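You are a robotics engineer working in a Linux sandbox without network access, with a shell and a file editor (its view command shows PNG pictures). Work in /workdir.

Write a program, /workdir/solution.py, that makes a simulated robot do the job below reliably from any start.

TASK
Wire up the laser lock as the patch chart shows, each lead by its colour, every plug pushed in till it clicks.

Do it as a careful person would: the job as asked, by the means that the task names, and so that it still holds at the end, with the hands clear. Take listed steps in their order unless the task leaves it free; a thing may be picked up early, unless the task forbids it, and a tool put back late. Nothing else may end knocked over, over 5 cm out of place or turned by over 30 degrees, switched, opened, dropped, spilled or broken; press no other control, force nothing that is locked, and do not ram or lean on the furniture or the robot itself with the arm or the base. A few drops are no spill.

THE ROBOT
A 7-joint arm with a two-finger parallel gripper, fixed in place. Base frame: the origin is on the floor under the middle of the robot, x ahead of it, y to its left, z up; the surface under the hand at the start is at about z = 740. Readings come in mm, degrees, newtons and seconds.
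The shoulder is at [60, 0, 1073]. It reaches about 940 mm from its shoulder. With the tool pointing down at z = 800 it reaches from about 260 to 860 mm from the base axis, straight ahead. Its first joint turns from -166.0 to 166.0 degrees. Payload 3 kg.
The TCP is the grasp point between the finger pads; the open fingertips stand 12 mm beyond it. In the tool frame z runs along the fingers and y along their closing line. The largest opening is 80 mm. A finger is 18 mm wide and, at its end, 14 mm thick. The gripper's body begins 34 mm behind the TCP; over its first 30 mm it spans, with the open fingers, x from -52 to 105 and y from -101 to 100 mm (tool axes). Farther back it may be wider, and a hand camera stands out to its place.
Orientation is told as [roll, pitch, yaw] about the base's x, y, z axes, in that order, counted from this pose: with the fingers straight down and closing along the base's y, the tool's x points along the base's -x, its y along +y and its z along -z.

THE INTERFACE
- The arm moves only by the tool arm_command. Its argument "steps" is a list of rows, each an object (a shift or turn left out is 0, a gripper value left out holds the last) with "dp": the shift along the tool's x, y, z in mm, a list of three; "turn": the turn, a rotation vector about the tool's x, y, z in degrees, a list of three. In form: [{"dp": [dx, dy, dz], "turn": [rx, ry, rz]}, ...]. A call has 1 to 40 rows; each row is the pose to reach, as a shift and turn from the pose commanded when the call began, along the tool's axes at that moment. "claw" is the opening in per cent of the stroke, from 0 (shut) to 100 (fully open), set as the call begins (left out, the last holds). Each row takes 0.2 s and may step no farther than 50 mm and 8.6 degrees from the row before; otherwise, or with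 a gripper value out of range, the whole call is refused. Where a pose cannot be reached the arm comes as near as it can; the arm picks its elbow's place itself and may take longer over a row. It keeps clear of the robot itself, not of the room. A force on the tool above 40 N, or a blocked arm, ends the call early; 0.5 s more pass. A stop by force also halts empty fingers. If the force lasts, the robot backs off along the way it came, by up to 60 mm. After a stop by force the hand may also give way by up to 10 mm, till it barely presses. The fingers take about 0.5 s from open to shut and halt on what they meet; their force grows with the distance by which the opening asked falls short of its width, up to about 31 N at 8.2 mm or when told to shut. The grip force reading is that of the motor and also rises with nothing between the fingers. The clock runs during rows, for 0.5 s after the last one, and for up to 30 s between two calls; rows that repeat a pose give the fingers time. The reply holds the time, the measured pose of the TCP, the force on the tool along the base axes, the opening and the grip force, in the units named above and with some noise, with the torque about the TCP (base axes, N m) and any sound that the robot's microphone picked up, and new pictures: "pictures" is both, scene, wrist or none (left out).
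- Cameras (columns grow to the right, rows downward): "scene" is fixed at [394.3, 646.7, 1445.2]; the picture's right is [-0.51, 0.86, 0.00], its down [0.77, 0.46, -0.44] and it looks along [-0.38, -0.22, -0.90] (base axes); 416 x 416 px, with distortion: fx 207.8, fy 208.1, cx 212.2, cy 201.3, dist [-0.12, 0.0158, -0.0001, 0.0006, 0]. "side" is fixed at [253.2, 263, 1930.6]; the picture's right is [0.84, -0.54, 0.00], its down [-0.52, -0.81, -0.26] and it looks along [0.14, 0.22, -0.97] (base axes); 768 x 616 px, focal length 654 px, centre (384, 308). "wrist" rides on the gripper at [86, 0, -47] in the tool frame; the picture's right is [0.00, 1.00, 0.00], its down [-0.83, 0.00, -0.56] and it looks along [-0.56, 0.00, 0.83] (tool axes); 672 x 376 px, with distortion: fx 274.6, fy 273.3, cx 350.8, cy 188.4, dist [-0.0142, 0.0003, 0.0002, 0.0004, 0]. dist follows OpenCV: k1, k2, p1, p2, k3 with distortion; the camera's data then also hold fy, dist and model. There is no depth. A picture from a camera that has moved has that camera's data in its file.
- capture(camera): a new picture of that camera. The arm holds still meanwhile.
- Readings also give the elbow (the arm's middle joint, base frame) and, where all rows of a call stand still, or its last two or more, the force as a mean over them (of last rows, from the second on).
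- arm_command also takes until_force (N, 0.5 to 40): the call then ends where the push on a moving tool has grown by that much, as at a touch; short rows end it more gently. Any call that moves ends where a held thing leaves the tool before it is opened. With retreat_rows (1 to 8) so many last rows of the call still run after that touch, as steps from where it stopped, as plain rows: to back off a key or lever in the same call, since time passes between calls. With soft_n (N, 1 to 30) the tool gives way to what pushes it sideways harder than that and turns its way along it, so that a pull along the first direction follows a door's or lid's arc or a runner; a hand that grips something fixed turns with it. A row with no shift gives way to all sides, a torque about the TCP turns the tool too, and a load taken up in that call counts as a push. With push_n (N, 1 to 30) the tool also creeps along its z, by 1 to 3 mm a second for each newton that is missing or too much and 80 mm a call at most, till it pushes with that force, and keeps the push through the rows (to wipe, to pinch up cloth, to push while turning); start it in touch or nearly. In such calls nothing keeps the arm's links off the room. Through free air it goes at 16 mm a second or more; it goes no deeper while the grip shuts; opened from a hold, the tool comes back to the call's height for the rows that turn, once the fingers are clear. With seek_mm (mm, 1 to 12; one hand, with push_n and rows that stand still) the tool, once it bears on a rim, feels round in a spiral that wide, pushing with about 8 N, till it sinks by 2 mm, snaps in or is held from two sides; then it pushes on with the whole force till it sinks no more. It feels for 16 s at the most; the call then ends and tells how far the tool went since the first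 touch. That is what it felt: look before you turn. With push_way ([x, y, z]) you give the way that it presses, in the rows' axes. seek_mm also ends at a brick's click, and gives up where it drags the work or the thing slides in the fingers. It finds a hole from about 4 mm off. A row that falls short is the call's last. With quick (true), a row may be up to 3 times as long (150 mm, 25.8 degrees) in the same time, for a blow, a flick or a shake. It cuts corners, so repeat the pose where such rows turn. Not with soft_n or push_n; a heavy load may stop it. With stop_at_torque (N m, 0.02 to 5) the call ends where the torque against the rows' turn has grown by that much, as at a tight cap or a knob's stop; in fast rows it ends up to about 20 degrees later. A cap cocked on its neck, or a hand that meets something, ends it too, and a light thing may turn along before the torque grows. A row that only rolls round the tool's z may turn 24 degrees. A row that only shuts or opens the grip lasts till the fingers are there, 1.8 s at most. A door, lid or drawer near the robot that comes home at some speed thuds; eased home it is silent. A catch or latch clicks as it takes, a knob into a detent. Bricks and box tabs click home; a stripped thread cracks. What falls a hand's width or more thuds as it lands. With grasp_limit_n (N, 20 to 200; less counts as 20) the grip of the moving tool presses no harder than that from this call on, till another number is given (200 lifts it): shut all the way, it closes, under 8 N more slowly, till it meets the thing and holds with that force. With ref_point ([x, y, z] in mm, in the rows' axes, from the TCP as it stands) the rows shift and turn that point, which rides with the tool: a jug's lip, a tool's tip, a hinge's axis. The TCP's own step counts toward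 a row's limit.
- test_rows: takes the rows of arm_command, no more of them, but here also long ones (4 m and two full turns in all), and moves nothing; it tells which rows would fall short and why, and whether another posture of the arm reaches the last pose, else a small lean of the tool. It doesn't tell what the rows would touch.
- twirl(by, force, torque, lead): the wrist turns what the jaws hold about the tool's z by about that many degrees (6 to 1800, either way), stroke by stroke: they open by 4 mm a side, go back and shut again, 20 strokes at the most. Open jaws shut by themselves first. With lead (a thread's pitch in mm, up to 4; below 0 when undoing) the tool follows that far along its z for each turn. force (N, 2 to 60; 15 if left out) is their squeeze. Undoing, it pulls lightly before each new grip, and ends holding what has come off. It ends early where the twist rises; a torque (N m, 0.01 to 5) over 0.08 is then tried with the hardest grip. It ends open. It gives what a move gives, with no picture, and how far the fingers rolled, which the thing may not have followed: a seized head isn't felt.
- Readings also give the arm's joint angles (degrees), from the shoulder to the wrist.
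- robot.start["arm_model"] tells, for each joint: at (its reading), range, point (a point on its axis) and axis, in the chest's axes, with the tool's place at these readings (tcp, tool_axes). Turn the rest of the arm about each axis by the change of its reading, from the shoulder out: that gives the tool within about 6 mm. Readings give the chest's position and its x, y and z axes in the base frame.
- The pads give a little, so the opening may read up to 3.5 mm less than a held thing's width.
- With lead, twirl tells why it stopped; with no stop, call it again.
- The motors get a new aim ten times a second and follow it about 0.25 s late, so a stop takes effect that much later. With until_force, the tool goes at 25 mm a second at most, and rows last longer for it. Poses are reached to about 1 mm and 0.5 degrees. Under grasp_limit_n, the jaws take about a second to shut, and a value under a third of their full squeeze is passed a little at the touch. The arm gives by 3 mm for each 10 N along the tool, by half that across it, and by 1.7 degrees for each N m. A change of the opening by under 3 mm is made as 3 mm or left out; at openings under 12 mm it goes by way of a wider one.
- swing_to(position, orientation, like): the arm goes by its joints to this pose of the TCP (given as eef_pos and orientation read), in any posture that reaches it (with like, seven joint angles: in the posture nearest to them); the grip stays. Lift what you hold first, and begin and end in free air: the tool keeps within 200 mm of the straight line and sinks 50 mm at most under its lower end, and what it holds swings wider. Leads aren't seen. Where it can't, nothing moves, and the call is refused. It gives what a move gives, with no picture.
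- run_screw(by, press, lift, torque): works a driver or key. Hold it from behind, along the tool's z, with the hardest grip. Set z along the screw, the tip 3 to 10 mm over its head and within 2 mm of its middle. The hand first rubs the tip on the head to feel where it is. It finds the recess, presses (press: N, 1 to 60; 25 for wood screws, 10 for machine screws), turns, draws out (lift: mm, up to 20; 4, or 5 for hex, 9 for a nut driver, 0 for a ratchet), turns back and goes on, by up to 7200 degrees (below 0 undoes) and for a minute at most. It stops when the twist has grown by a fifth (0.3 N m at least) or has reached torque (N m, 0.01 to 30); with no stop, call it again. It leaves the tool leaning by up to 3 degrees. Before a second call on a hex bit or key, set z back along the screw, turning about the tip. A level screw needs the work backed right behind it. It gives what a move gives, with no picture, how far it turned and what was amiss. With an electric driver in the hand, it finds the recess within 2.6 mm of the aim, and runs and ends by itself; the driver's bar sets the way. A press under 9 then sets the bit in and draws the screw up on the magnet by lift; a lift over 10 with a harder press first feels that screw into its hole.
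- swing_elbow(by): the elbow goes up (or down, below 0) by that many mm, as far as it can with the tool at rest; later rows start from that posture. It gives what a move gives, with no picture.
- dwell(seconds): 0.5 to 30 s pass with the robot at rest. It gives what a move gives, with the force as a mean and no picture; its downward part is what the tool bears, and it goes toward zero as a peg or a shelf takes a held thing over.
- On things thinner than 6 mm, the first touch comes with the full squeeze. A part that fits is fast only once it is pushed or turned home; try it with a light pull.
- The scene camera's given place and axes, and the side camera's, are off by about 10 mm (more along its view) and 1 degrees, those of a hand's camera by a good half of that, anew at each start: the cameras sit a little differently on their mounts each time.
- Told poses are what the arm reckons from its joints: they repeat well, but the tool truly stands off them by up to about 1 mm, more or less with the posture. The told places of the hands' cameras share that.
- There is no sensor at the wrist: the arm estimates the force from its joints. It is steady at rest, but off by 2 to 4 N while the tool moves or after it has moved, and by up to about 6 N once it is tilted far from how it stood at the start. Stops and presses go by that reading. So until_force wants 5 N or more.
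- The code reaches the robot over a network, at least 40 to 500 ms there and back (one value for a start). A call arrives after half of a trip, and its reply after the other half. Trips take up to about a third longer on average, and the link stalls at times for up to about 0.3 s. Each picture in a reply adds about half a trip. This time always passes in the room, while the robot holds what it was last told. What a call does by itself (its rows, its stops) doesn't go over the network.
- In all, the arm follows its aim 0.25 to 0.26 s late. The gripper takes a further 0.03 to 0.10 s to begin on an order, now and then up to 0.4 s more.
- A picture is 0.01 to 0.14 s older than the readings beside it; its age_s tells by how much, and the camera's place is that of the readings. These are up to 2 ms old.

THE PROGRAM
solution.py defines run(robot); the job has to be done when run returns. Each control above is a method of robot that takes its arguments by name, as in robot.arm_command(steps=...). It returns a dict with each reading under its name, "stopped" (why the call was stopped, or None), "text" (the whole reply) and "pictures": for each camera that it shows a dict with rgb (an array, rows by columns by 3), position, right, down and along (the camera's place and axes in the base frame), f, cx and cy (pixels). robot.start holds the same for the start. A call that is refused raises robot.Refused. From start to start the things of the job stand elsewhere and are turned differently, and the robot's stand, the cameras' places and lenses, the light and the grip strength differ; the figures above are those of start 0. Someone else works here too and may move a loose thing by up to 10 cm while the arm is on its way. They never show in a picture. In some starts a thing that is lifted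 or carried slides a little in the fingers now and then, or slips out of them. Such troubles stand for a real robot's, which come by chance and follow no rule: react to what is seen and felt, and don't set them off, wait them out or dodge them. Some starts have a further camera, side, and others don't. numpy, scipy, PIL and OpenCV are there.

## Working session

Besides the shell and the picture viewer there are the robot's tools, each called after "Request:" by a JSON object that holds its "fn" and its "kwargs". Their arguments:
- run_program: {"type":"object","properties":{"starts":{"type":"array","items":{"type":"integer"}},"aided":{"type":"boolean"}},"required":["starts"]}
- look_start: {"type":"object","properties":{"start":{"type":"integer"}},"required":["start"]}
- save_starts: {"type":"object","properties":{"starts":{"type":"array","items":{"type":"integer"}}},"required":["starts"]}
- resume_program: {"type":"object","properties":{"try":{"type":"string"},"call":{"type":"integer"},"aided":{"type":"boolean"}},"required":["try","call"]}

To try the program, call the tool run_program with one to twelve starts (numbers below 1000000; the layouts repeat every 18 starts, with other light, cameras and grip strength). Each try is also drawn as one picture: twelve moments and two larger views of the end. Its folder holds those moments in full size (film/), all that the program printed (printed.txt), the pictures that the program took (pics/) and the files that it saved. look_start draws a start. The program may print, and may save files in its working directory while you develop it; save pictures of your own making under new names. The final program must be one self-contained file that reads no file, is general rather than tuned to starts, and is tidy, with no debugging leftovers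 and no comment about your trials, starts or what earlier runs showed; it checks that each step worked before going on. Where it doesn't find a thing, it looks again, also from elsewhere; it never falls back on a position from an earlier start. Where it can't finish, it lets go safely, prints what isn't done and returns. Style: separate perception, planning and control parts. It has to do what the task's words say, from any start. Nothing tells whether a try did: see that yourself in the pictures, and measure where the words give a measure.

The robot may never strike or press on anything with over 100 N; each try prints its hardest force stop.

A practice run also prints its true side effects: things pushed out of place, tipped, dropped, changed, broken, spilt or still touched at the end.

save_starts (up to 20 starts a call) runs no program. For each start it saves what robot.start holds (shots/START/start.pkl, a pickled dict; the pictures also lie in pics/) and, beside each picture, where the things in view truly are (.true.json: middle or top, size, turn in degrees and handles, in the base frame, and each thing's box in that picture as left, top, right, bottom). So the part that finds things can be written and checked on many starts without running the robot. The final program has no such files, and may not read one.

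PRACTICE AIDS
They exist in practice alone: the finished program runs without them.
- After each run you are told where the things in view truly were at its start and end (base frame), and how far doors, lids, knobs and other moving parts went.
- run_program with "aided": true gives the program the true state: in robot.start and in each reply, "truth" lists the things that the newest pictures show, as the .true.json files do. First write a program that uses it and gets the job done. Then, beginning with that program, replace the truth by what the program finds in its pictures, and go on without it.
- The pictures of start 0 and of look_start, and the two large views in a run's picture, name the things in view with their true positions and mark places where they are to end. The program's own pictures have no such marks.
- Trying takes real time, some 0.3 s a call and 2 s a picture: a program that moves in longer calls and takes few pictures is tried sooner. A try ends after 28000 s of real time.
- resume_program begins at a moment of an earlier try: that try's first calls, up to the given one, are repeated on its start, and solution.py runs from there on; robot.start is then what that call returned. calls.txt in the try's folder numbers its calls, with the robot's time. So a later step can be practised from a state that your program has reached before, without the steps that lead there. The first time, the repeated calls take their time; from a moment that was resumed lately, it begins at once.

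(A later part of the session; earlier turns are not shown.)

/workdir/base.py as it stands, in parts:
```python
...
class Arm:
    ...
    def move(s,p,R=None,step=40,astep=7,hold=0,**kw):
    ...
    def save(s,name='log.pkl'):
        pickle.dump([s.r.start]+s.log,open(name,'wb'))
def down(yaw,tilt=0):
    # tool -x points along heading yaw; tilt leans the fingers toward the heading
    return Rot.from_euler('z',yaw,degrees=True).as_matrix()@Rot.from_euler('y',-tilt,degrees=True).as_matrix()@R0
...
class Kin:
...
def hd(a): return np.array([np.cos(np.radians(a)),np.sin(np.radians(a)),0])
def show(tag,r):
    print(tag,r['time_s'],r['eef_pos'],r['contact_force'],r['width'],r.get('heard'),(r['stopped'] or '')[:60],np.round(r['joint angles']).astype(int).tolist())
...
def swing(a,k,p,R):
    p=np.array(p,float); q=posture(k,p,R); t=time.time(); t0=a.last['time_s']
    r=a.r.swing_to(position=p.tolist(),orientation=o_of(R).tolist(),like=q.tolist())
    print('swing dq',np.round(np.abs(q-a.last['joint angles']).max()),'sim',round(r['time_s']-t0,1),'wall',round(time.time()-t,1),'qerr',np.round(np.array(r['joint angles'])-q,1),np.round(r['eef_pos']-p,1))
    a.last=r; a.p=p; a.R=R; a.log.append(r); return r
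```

```bash
cd /workdir && cat t2.py t6.py vw.py mont.py && cat solution.py | tail -80
```

```text
from geo import *
from mont import mont
L=pickle.load(open('runs/003_start0/log.pkl','rb'))
pics={i:r['pictures']['wrist'] for i,r in enumerate(L)}
def holes(cam,y0):
    res=0.5
    im=cam.rect([-100,y0,800],[1,0,0],[0,0,-1],800,45,res)
    g=cv2.GaussianBlur(im.astype(np.float32).mean(2),(0,0),1)
    lg=np.log(g+5)
    Y,X=np.mgrid[-16:17,-16:17]*res; r=np.hypot(X,Y)
    k=np.where(r<2.8,-1/ (r<2.8).sum(),0)+np.where((r>4)&(r<7.5),1/((r>4)&(r<7.5)).sum(),0)
    s=cv2.filter2D(lg,-1,k.astype(np.float32))
    out=[]
    mx=cv2.dilate(s,np.ones((31,31)))
    for y,x in zip(*np.nonzero((s==mx)&(s>0.5))):
        if abs(800-y*res-778)>5: continue
        if g[y-16:y+17,x-16:x+17].size<33*33: continue
        w=g[y-16:y+17,x-16:x+17]
        if w[(r>5)&(r<8)].min()<0.45*np.median(w[(r>5)&(r<8)]): continue
        lo=w[r<1.5].mean(); hi=np.median(w[(r>4)&(r<5.5)])
        ww=np.clip(((lo+hi)/2-w)/(hi-lo)*2+0.5,0,1)*(r<5)
        P=np.array([-100+x*res+(ww*X).sum()/ww.sum(),y0,800-y*res-(ww*Y).sum()/ww.sum()])
        out.append((P,cam.proj(P),np.sqrt(ww.sum()/np.pi)*res))
    return out
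obs=[]
nom=np.array([-50,-10,43,83,137,177,217,257,338,378,432,472,512,567,607,647.])
for i in range(1,16):
    h=holes(Cam(pics[i]),605)
    print(i,[round(p[0],0) for p,_,_ in h], np.median([r for _,_,r in h]))
    for p,uv,_ in h:
        j=np.argmin(abs(nom-p[0]))
        if abs(nom[j]-p[0])<12: obs.append((i,j,uv))
def f(x):
    cams={i:Cam(pics[i],x[:6]) for i in range(1,16)}
    P=x[6:].reshape(16,3)
    return np.concatenate([cams[i].proj(P[j])-uv for i,j,uv in obs])
x0=np.r_[np.zeros(6),np.c_[nom,np.full(16,605),np.full(16,778)].ravel()]
r=least_squares(f,x0,loss='soft_l1',f_scale=0.3)
print(r.x[:6]); P=r.x[6:].reshape(16,3); print(P); print(np.diff(P[:,0])); print('rms',np.sqrt(np.mean(r.fun**2)),len(obs))
for i in range(1,16):
    e=np.array([r.fun[2*k:2*k+2] for k,o in enumerate(obs) if o[0]==i]); print(i,len(e),e.mean(0),e.std(0))
cov=np.linalg.inv(r.jac.T@r.jac)*0.3**2; print(np.sqrt(np.diag(cov))[:9])
np.save('corr0.npy',r.x[:6])
ims=[Cam(pics[i],r.x[:6]).rect([x0,P[:,1].mean(),850],[1,0,0],[0,0,-1],420,120,0.25)[...,::-1] for i,x0 in ((3,-100),(13,290))]
mont(ims,1)
from geo import *
from mont import mont
import time
from scipy import fft
SU=np.array([0,40,93,133,186,226,266,306,390,430,483,523,563,616,656,696.])
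def template(res):
    W,H=820,180; im=np.zeros((H,W),np.float32); m=np.zeros((H,W),np.float32)
    def box(a,u0,u1,v0,v1,val): a[int(v0+24):int(v1+24),int(u0+62):int(u1+62)]=val
    box(m,-33,729,2,131,1)
    box(im,343,353,0,133,-0.8)
    for o in (0,390):
        box(im,o-26,o+332,6,34,0.25); box(im,o-26,o+332,34,57,-0.55)
        for k in range(14): box(im,o+21+20*k,o+25+20*k,76,120,-0.8)
    for u in SU: box(im,u-15,u+15,15,26,-0.1)
    for u,w in ((20,78),(113,72),(246,68),(410,74),(523,74),(656,70)): box(im,u-w/2,u+w/2,38,53,-0.1)
    return im,m
def find(cam,ztop=845,res=4.):
    N=560; o=np.array([-res*N/2+200,-res*N/2,ztop])
    cam2=cam; im=cam.rect(o,[1,0,0],[0,1,0],N*res,N*res,res/2).astype(np.float32)
    valid=cv2.resize((im.sum(2)>0).astype(np.float32),(N,N),interpolation=cv2.INTER_AREA)>0.99
    g=np.log(cv2.resize(im[...,:2].mean(2),(N,N),interpolation=cv2.INTER_AREA)+12)
    v=valid.astype(np.float32)
    g=(g-cv2.GaussianBlur(g*v,(0,0),4)/(cv2.GaussianBlur(v,(0,0),4)+1e-6))*v
    g/=np.sqrt(cv2.GaussianBlur(g*g,(0,0),8)+0.05**2)
    t,m=template(res); t=cv2.GaussianBlur(t,(0,0),2.5); t=(t-cv2.GaussianBlur(t*m,(0,0),16)/(cv2.GaussianBlur(m,(0,0),16)+1e-6))*m
    t/=np.sqrt((t**2).sum()/m.sum())
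    G=fft.rfft2(g); best=[]
    for yaw in np.arange(0,360,1.5):
        a=np.radians(yaw); n=np.array([np.cos(a),np.sin(a)]); e=np.array([n[1],-n[0]])
        M=np.array([[e[0]*res,e[1]*res,0],[n[0]*res,n[1]*res,0]]); M[:,2]=np.array([410,90])-M[:,:2]@[110,110]
        k=cv2.warpAffine(t,M,(221,221),flags=cv2.INTER_LINEAR|cv2.WARP_INVERSE_MAP)
        s=fft.irfft2(G*np.conj(fft.rfft2(k,(N,N))),(N,N))/(m.sum()/res**2)
        y,x=np.unravel_index(s.argmax(),s.shape)
        c=o[:2]+(np.array([x,y])+110)%N*res+res/4
        best.append((s.max(),yaw,c-348*e-66*n))
    best.sort(key=lambda b:-b[0])
    other=[b for b in best if abs((b[1]-best[0][1]+180)%360-180)>10][0]
    return best[0],other[0]
if __name__=='__main__':
  ims=[];F={}
  for i in range(18):
    s=pickle.load(open(f'shots/{i}/start.pkl','rb')); t=time.time()
    out=[find(Cam(s['pictures'][c])) for c in ('scene','side')]
    print(i,[(round(b[0],2),round(o,2),b[1],b[2]) for b,o in out],round(time.time()-t,1))
    sc,yaw,p=out[1][0]; a=np.radians(yaw); n=np.array([np.cos(a),np.sin(a),0]); e=np.array([n[1],-n[0],0]); F[i]=(yaw,p)
    im=Cam(s['pictures']['side']).rect(np.r_[p,744]-260*e+40*n,e,-n,1200,360,1.6)[...,::-1].copy()
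    im=(255*(im/255.)**0.75).astype(np.uint8)
    for d in (0,110): cv2.line(im,(0,int((40+d)/1.6)),(750,int((40+d)/1.6)),(255,255,0),1)
    for u in SU: cv2.circle(im,(int((u+260)/1.6),25),2,(0,0,255),-1)
    b=-np.r_[p-[60,0],0]; print('   shoulder in panel frame',np.round([b@e,-b@n]))
    ims.append(im)
  mont(ims,3,labels=range(18)); pickle.dump(F,open('frames.pkl','wb'))
import sys,glob,pickle,numpy as np
from mont import mont
d=glob.glob(f'runs/{sys.argv[1]}*')[0]; cam=sys.argv[2]; cols=int(sys.argv[3]); sc=float(sys.argv[4]); sel=[int(a) for a in sys.argv[5:]]
L=pickle.load(open(d+'/log.pkl','rb'))
ims=[(i,r['pictures'][cam]['rgb'][...,::-1]) for i,r in enumerate(L) if i and cam in r.get('pictures',{})]
if cam=='wrist': ims=[(i,im[::-1,::-1]) for i,im in ims]
if sel: ims=[ims[k] for k in sel]
mont([np.ascontiguousarray((255*(im/255.)**0.75).astype(np.uint8)) for _,im in ims],cols,sc,labels=[i for i,_ in ims])
import cv2, numpy as np, sys
def mont(ims,cols,scale=1.0,out='v/a.png',labels=None):
    ims=[cv2.resize(im,None,fx=scale,fy=scale,interpolation=cv2.INTER_CUBIC if scale>1 else cv2.INTER_AREA) for im in ims]
    h=max(i.shape[0] for i in ims); w=max(i.shape[1] for i in ims)
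    ims=[cv2.copyMakeBorder(i,0,h-i.shape[0],0,w-i.shape[1],cv2.BORDER_CONSTANT) for i in ims]
    if labels is not None:
        for i,l in zip(ims,labels): cv2.putText(i,str(l),(4,16),0,0.55,(0,255,255),1,cv2.LINE_AA)
    while len(ims)%cols: ims.append(ims[0]*0)
    cv2.imwrite(out,np.vstack([np.hstack(ims[r:r+cols]) for r in range(0,len(ims),cols)]))
if __name__=='__main__':
    import glob
    d=sys.argv[1]; cols=int(sys.argv[2]); scale=float(sys.argv[3]); ids=sys.argv[4:]
    d=glob.glob(f'runs/{d}*')[0]
    ims=[]
    for i in ids:
        if i.isdigit(): ims.append(np.ascontiguousarray(cv2.imread(f'{d}/pics/{int(i):03d}_wrist.png')[::-1,::-1]))
        else:
            n,c=i.split('_'); ims.append(cv2.imread(f'{d}/pics/{int(n):03d}_{c}.png'))
    mont(ims,cols,scale,labels=ids)
        m=start['arm_model']; s.at=np.array(m['at']); s.rng=np.array(m['range']); ch=np.array(start['chest position'])
        s.pt=np.array(m['point'])+ch; s.ax=np.array(m['axis']); s.ax/=np.linalg.norm(s.ax,axis=1,keepdims=True)
        s.tcp=np.array(m['tcp'])+ch; u,_,v=np.linalg.svd(np.array(m['tool_axes']).T); s.Rt=u@v
    def fk(s,q):
        R=np.eye(3); t=np.zeros(3); P=[];A=[]
        for i in range(7):
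            P.append(R@s.pt[i]+t); A.append(R@s.ax[i])
            r=rot(s.ax[i],np.radians(q[i]-s.at[i])); t=t+R@(s.pt[i]-r@s.pt[i]); R=R@r
        p=R@s.tcp+t; P=np.array(P);A=np.array(A)
        J=np.vstack([np.cross(A,p-P).T/1000,A.T])
        return p,R@s.Rt,J,P
    def step(s,q,p,R,it=20,W=np.ones(7)):
        q=np.array(q,float)
        for _ in range(it):
            p0,R0,J,_=s.fk(q)
            e=np.r_[(p-p0)/1000,Rot.from_matrix(R@R0.T).as_rotvec()]
            if np.abs(e).max()<1e-5: break
            q+=np.degrees(W*(J.T@np.linalg.solve(J*W@J.T+1e-5*np.eye(6),e)))
        return q
    def line(s,q,p,R,n=20,W=np.ones(7)):
        p0,R0,_,_=s.fk(q); rv=Rot.from_matrix(R0.T@R).as_rotvec()
        for i in range(1,n+1):
            q=s.step(q,p0+(p-p0)*i/n,R0@Rot.from_rotvec(rv*i/n).as_matrix(),W=W)
        return q
def hd(a): return np.array([np.cos(np.radians(a)),np.sin(np.radians(a)),0])
def show(tag,r):
    print(tag,r['time_s'],r['eef_pos'],r['contact_force'],r['width'],r.get('heard'),(r['stopped'] or '')[:60],np.round(r['joint angles']).astype(int).tolist())
def posture(k,p,R,q7=None):
    az=np.degrees(np.arctan2(p[1],p[0]-60)); yaw=np.degrees(np.arctan2(-R[1,0],-R[0,0]))
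    q=np.array([az,15,0,130,0,35,(az-yaw+45+180)%360-180-45.])
    q=k.line(q,p,R,10)
    for _ in range(40):
        J=k.fk(q)[2]; n=np.linalg.svd(J)[2][-1]
        g=np.array([0,0,q[2]*0.3,0,q[4],0,0]); h=0.3*n[2]**2+n[4]**2
        t=np.clip(-(g@n)/(h+1e-3),-5,5); q=k.step(q+t*n,p,R)
        if abs(t)<0.1: break
    return q
def swing(a,k,p,R):
    p=np.array(p,float); q=posture(k,p,R); t=time.time(); t0=a.last['time_s']
    r=a.r.swing_to(position=p.tolist(),orientation=o_of(R).tolist(),like=q.tolist())
    print('swing dq',np.round(np.abs(q-a.last['joint angles']).max()),'sim',round(r['time_s']-t0,1),'wall',round(time.time()-t,1),'qerr',np.round(np.array(r['joint angles'])-q,1),np.round(r['eef_pos']-p,1))
    a.last=r; a.p=p; a.R=R; a.log.append(r); return r
T=25; Z=755.6
def cap(a,*cams):
    for c in cams: a.log.append(a.r.capture(camera=c))
def reds(r): return [(t['centre'],t.get('yaw'),t.get('tilt')) for t in r.get('truth',[]) if t['name']=='red plug']
def path(a,pts,n=3):
    for p,y,t in pts:
        p0=a.p.copy(); R0_=a.R; R=down(y,t); rv=Rot.from_matrix(R0_.T@R).as_rotvec()
        for i in range(1,n+1):
            r=a.move(p0+(np.array(p)-p0)*i/n,R0_@Rot.from_rotvec(rv*i/n).as_matrix(),step=20,pictures='scene')
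            far=[x for x in reds(r) if np.linalg.norm(np.array(x[0])-a.p)>50]
            print(np.round(a.p).astype(int).tolist(),far,r.get('heard') or '')
def grab(a,k,c,yaw):
    g=np.array([*c[:2],Z])-8.5*hd(yaw)
    swing(a,k,g+[0,0,70],down(yaw,T))
    a.move(g+[0,0,15],claw=35); a.move(g,step=5); show('grip',a.move(g,claw=0,hold=2))
    a.move(g+[0,0,30])
def ins(a,x):
    pre=np.array([x,604.6-38.5,779.5+Z-746.2+0.5])
    a.move(pre+[0,0,30],down(90,T)); a.move(pre,hold=1)
    show('push',a.move(pre+[0,22,0],step=2,until_force=22))
    a.move(a.p,claw=28,hold=2); r=a.move(a.p+[0,-10,60],pictures='scene'); print(reds(r))
def run(robot):
    t0=time.time()
    a=Arm(robot); k=Kin(robot.start); v={15:0,156:1,450:2,177:3}[round(a.p[0])]
    if v<3: grab(a,k,(346,382),184)
    else: grab(a,k,(698,399),2)
    if v==0:
        path(a,[([150,420,820],150,15),([-49,480,820],90,15),([-49,560,820],90,25)]); ins(a,-48.85)
    if v==1:
        path(a,[([400,420,950],170,15),([100,450,950],120,10),([-49,480,950],90,10),([-49,560,820],90,25)]); ins(a,-48.85)
    if v==2:
        path(a,[([500,430,1120],170,15),([150,470,1120],180,15),([150,470,1120],180,15),([150,470,1060],180,15),([-49,530,830],90,15)],4); ins(a,-48.85)
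    if v==3:
        path(a,[([600,440,900],40,15),([350,480,900],90,10),([137,500,880],90,10),([137,560,820],90,25)],4); ins(a,137.1)
    swing(a,k,[200,470,970],down(90,-30)); cap(a,'wrist')
    far=[x for x in reds(a.log[-1]) if x[0][2]<760]; print(far)
    print('wall',time.time()-t0)
    a.save()
```

```bash
cd /workdir && python3 t6.py 2>&1 | grep shoulder; ls runs; python3 -c "
import json;d=json.load(open('shots/3/pics/'+sorted(__import__('os').listdir('shots/3/pics'))[-1]));print(json.dumps(d)[:1500])"; ls shots/3/pics
```

```text
   shoulder in panel frame [111. 603.]
   shoulder in panel frame [163. 607.]
   shoulder in panel frame [107. 603.]
   shoulder in panel frame [ 51. 603.]
   shoulder in panel frame [ 77. 547.]
   shoulder in panel frame [ 91. 515.]
   shoulder in panel frame [195. 591.]
   shoulder in panel frame [199. 607.]
   shoulder in panel frame [370. 621.]
   shoulder in panel frame [151. 655.]
   shoulder in panel frame [107. 563.]
   shoulder in panel frame [ 49. 531.]
   shoulder in panel frame [183. 591.]
   shoulder in panel frame [175. 510.]
   shoulder in panel frame [379. 623.]
   shoulder in panel frame [147. 607.]
   shoulder in panel frame [159. 655.]
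   shoulder in panel frame [405. 609.]
002_start0
003_start0
004_start0
005_start0
006_start0
008_start0
008_start18
008_start36
008_start54
{"time_s": 0.0, "things": [{"name": "red coaxial lead", "centre": [622.0, 375.0, 743.0], "corners": [[467.0, 372.0, 746.0], [777.0, 376.0, 746.0], [777.0, 376.0, 746.0], [467.0, 372.0, 746.0]], "top_z": 746.0, "box": [316, 162, 330, 294]}, {"name": "red plug", "centre": [446.0, 372.0, 746.0], "size": [13.0, 13.0, 46.0], "yaw": -88.0, "tilt": 90, "foot_top_z": [739.0, 754.0], "box": [311, 130, 322, 163]}, {"name": "red plug", "centre": [799.0, 376.0, 746.0], "size": [13.0, 13.0, 46.0], "yaw": 90.0, "tilt": 90, "foot_top_z": [739.0, 754.0], "box": [325, 294, 332, 308]}, {"name": "yellow coaxial lead", "centre": [555.0, 424.0, 743.0], "corners": [[710.0, 424.0, 746.0], [710.0, 424.0, 746.0], [400.0, 426.0, 746.0], [400.0, 426.0, 746.0]], "top_z": 746.0, "box": [346, 116, 362, 274]}, {"name": "yellow plug", "centre": [379.0, 427.0, 746.0], "size": [13.0, 13.0, 46.0], "yaw": 89.0, "tilt": 90, "foot_top_z": [739.0, 754.0], "box": [353, 76, 365, 116]}, {"name": "yellow plug", "centre": [731.0, 424.0, 746.0], "size": [13.0, 13.0, 46.0], "yaw": -89.0, "tilt": 90, "foot_top_z": [739.0, 754.0], "box": [349, 272, 356, 288]}, {"name": "green coaxial lead", "centre": [7.0, 572.0, 743.0], "corners": [[154.0, 522.0, 746.0], [154.0, 522.0, 746.0], [-140.0, 620.0, 746.0], [-140.0, 620.0, 746.0]], "top_z": 746.0}, {"name": "green plug", "centre": [-160.0, 627.0, 746.0], "size": [13.0, 13.0, 46.0], "yaw": -108.0, "tilt": 90, "foot_top_z": [739.0, 754.0]}, {"name": "green plug", "centre": [174.0,
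000_scene.json
000_scene.png
000_scene.true.json
000_side.json
000_side.png
000_side.true.json
000_wrist.json
000_wrist.png
000_wrist.true.json
```

View /workdir/v/a.png

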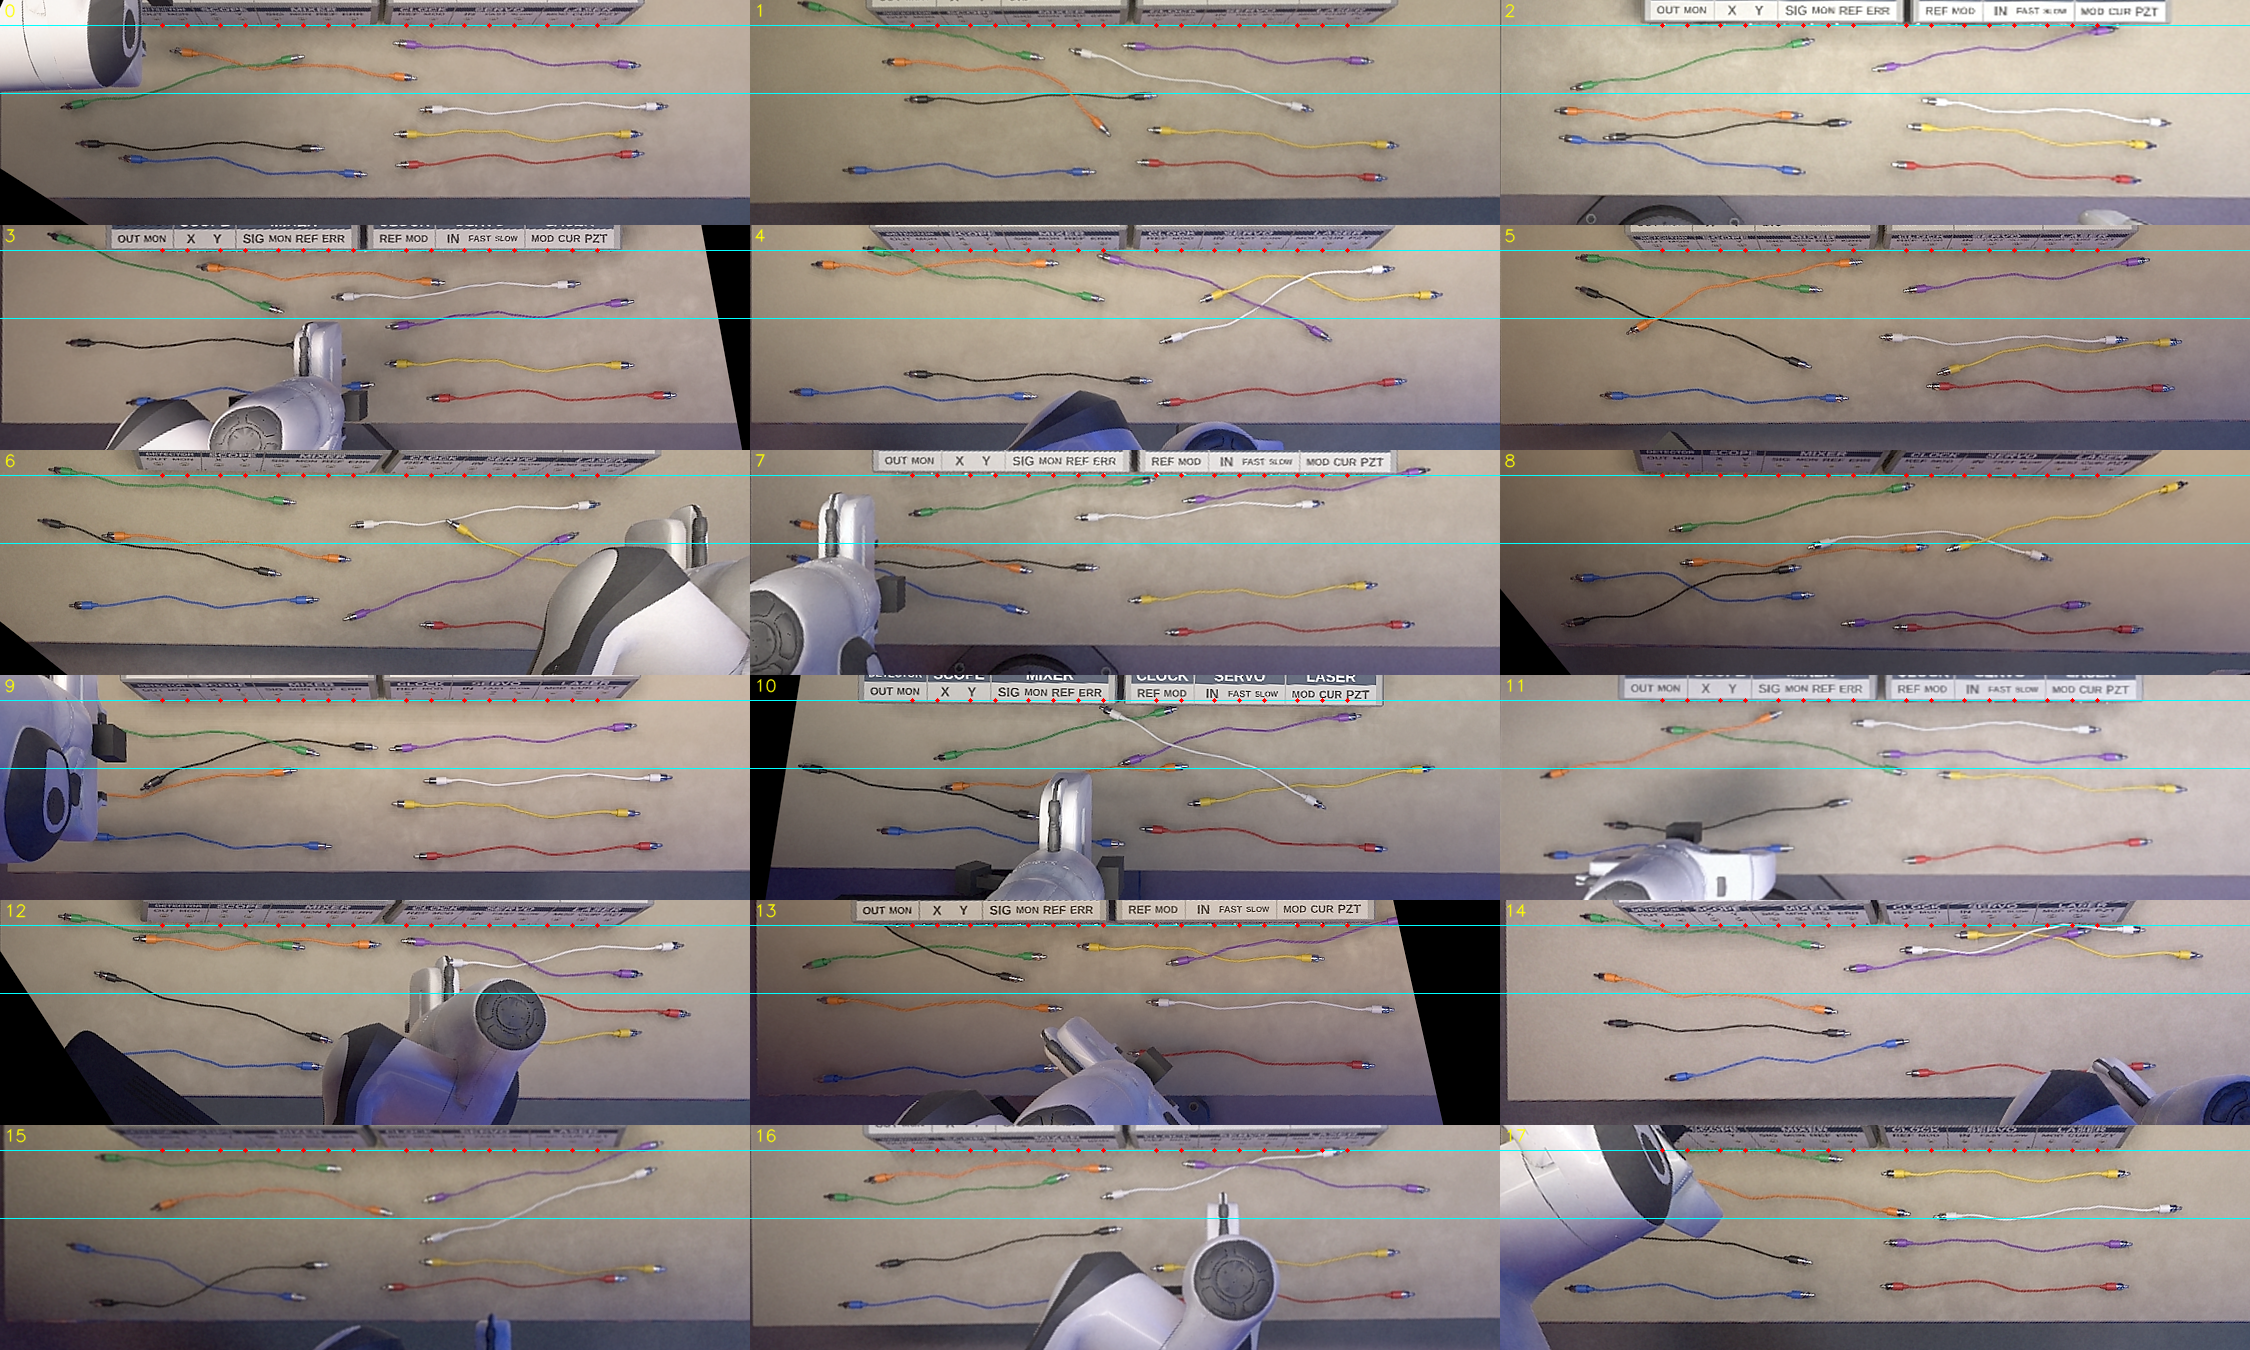

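```bash
cd /workdir && python3 -c "
import pickle
s=pickle.load(open('shots/72/start.pkl','rb'));print(s['eef_pos']);print(s['arm_model']); print(s.keys())"
cat base.py > solution.py; cat >> solution.py <<'E'
ZT=739.6
def reds(r): return [(t['centre'],t.get('yaw'),t.get('tilt')) for t in r.get('truth',[]) if t['name']=='red plug']
def far(a,r): return [x for x in reds(r) if np.linalg.norm(np.array(x[0])-a.p)>50]
def zg(t,c): return 12*np.cos(np.radians(t))+9*np.sin(np.radians(t))+c
def grab(a,k,c,yaw,T,cl,back):
    g=np.array([*c[:2],ZT+zg(T,cl)])-back*hd(yaw)
    swing(a,k,g+[0,0,120],down(yaw,T))
    a.move(g+[0,0,15],claw=28,pictures='wrist'); a.move(g,step=5); show('grip',a.move(g,claw=0,hold=2))
    a.move(g+[0,0,40],pictures='wrist')
def ins(a,x,T,cl,back):
    pre=np.array([x,604.6-30-back,779.5+zg(T,cl)-6.5+1])
    a.move(pre+[0,0,30],down(90,T)); r=a.move(pre,hold=1,pictures='both'); print('pre',reds(r),pre)
    show('push',a.move(pre+[0,22,0],step=2,until_force=22,pictures='wrist'))
    a.move(a.p,claw=28,hold=2); r=a.move(a.p+[0,-10,60],pictures='scene'); print(reds(r))
def run(robot):
    t0=time.time()
    a=Arm(robot); k=Kin(robot.start); v={15:0,156:1,450:2,177:3}.get(round(a.p[0]),4)
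    T,cl,back,lane,side,sx,sx2=[(20,4,10,200,1,-48.85,137.2),(25,4,10,160,1,-48.85,137.2),(20,3,10,230,1,137.2,-48.85),(18,4,11,190,-1,137.2,-48.85),(20,4,10,190,-1,434.2,257.2)][v]
    print('variant',T,cl,back,lane,side,sx)
    grab(a,k,(346,382),184,T,cl,back)
    a.move([a.p[0],a.p[1],ZT+410],down(184,5),step=25)
    S=np.array([sx,604.6-60,0]); Tg=np.array([sx+side*np.sqrt(325**2-lane**2),604.6-lane,0]); e=(S-Tg)/np.linalg.norm(S-Tg); yaw=np.degrees(np.arctan2(e[1],e[0]))
    print('target',Tg.round(),yaw)
    o=Tg+e*(53-30)
    a.move((a.p+o+[0,0,ZT+410])/2,down((184+yaw)/2,5),step=25)
    a.move(o+[0,0,ZT+410],down(yaw,5),step=25,hold=8)
    L=np.linalg.norm(S-o)
    for f,h,w,t in [(0,350,0,5),(.2,335,0,5),(.45,300,0,5),(.65,250,0,8),(.83,190,0.3,10),(.95,130,.8,15),(1,90,1,T)]:
        r=a.move(o+e*L*f+[0,0,ZT+h],down(yaw+w*(90-yaw),t),step=15,pictures='scene'); print(h,far(a,r),np.round(r['joint angles']).astype(int).tolist())
    ins(a,sx,T,cl,back)
    a.move(a.p+[0,-60,120])
    swing(a,k,[Tg[0],470,980],down(90,-30)); a.log.append(robot.capture(camera='wrist'))
    p=[x for x in reds(a.log[-1]) if x[0][2]<760]; print('trail',p)
    if p:
        c,y,_=p[0]; y=[q for q in (y+90,y-90) if hd(q)@(np.array(c)-[sx,604,746])>0][0]; y=(y+90)%360-90
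        grab(a,k,c,y,T,cl,back)
        p0=a.p.copy(); p1=np.array([sx2,604.6-70,ZT+90])
        for f,w in ((.3,.15),(.6,.5),(.85,.9),(1,1)):
            q=p0+(p1-p0)*f; q[2]=ZT+90; q[1]-=40*np.sin(np.pi*f)
            r=a.move(q,down(y+(90-y)*w,10 if f<1 else T),step=20,pictures='scene')
        print(np.round(r['joint angles']).astype(int).tolist())
        ins(a,sx2,T,cl,back); a.move(a.p+[0,-60,120])
        swing(a,k,[(sx+sx2)/2,490,980],down(90,-30)); a.log.append(robot.capture(camera='wrist'))
    print('wall',time.time()-t0)
    a.save()
E
```

```text
[478.1, 82.7, 1083.9]
{'at': [10.39, -21.66, 0.75, 139.47, 0.29, 62.19, 10.94], 'range': [[-164.0, 164.0], [-99.0, 99.0], [-164.0, 164.0], [6.0, 174.0], [-164.0, 164.0], [-33.0, 179.0], [-209.0, 119.0]], 'point': [[60.0, 0.0, 0.0], [60.0, 0.0, 0.0], [-54.7, -21.0, 293.7], [20.5, -6.1, 324.1], [391.7, 66.1, 218.0], [391.7, 66.1, 218.0], [478.1, 82.7, 110.9]], 'axis': [[0.0, 0.0, 1.0], [-0.1803, 0.9836, 0.0], [-0.3631, -0.0666, 0.9294], [-0.1923, 0.9813, -0.0048], [0.8684, 0.1678, -0.4665], [-0.1899, 0.9818, -0.0003], [0.0, -0.0003, -1.0]], 'slides': [False, False, False, False, False, False, False], 'tcp': [478.1, 82.7, 10.9], 'tool_axes': [[-1.0, -0.0002, 0.0], [-0.0002, 1.0, -0.0003], [0.0, -0.0003, -1.0]]}
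dict_keys(['stopped', 'text', 'time_s', 'eef_pos', 'orientation', 'contact_force', 'wrist_torque', 'width', 'finger_force', 'joint angles', 'elbow', 'chest position', 'chest axes', 'pictures', 'arm_model'])
```

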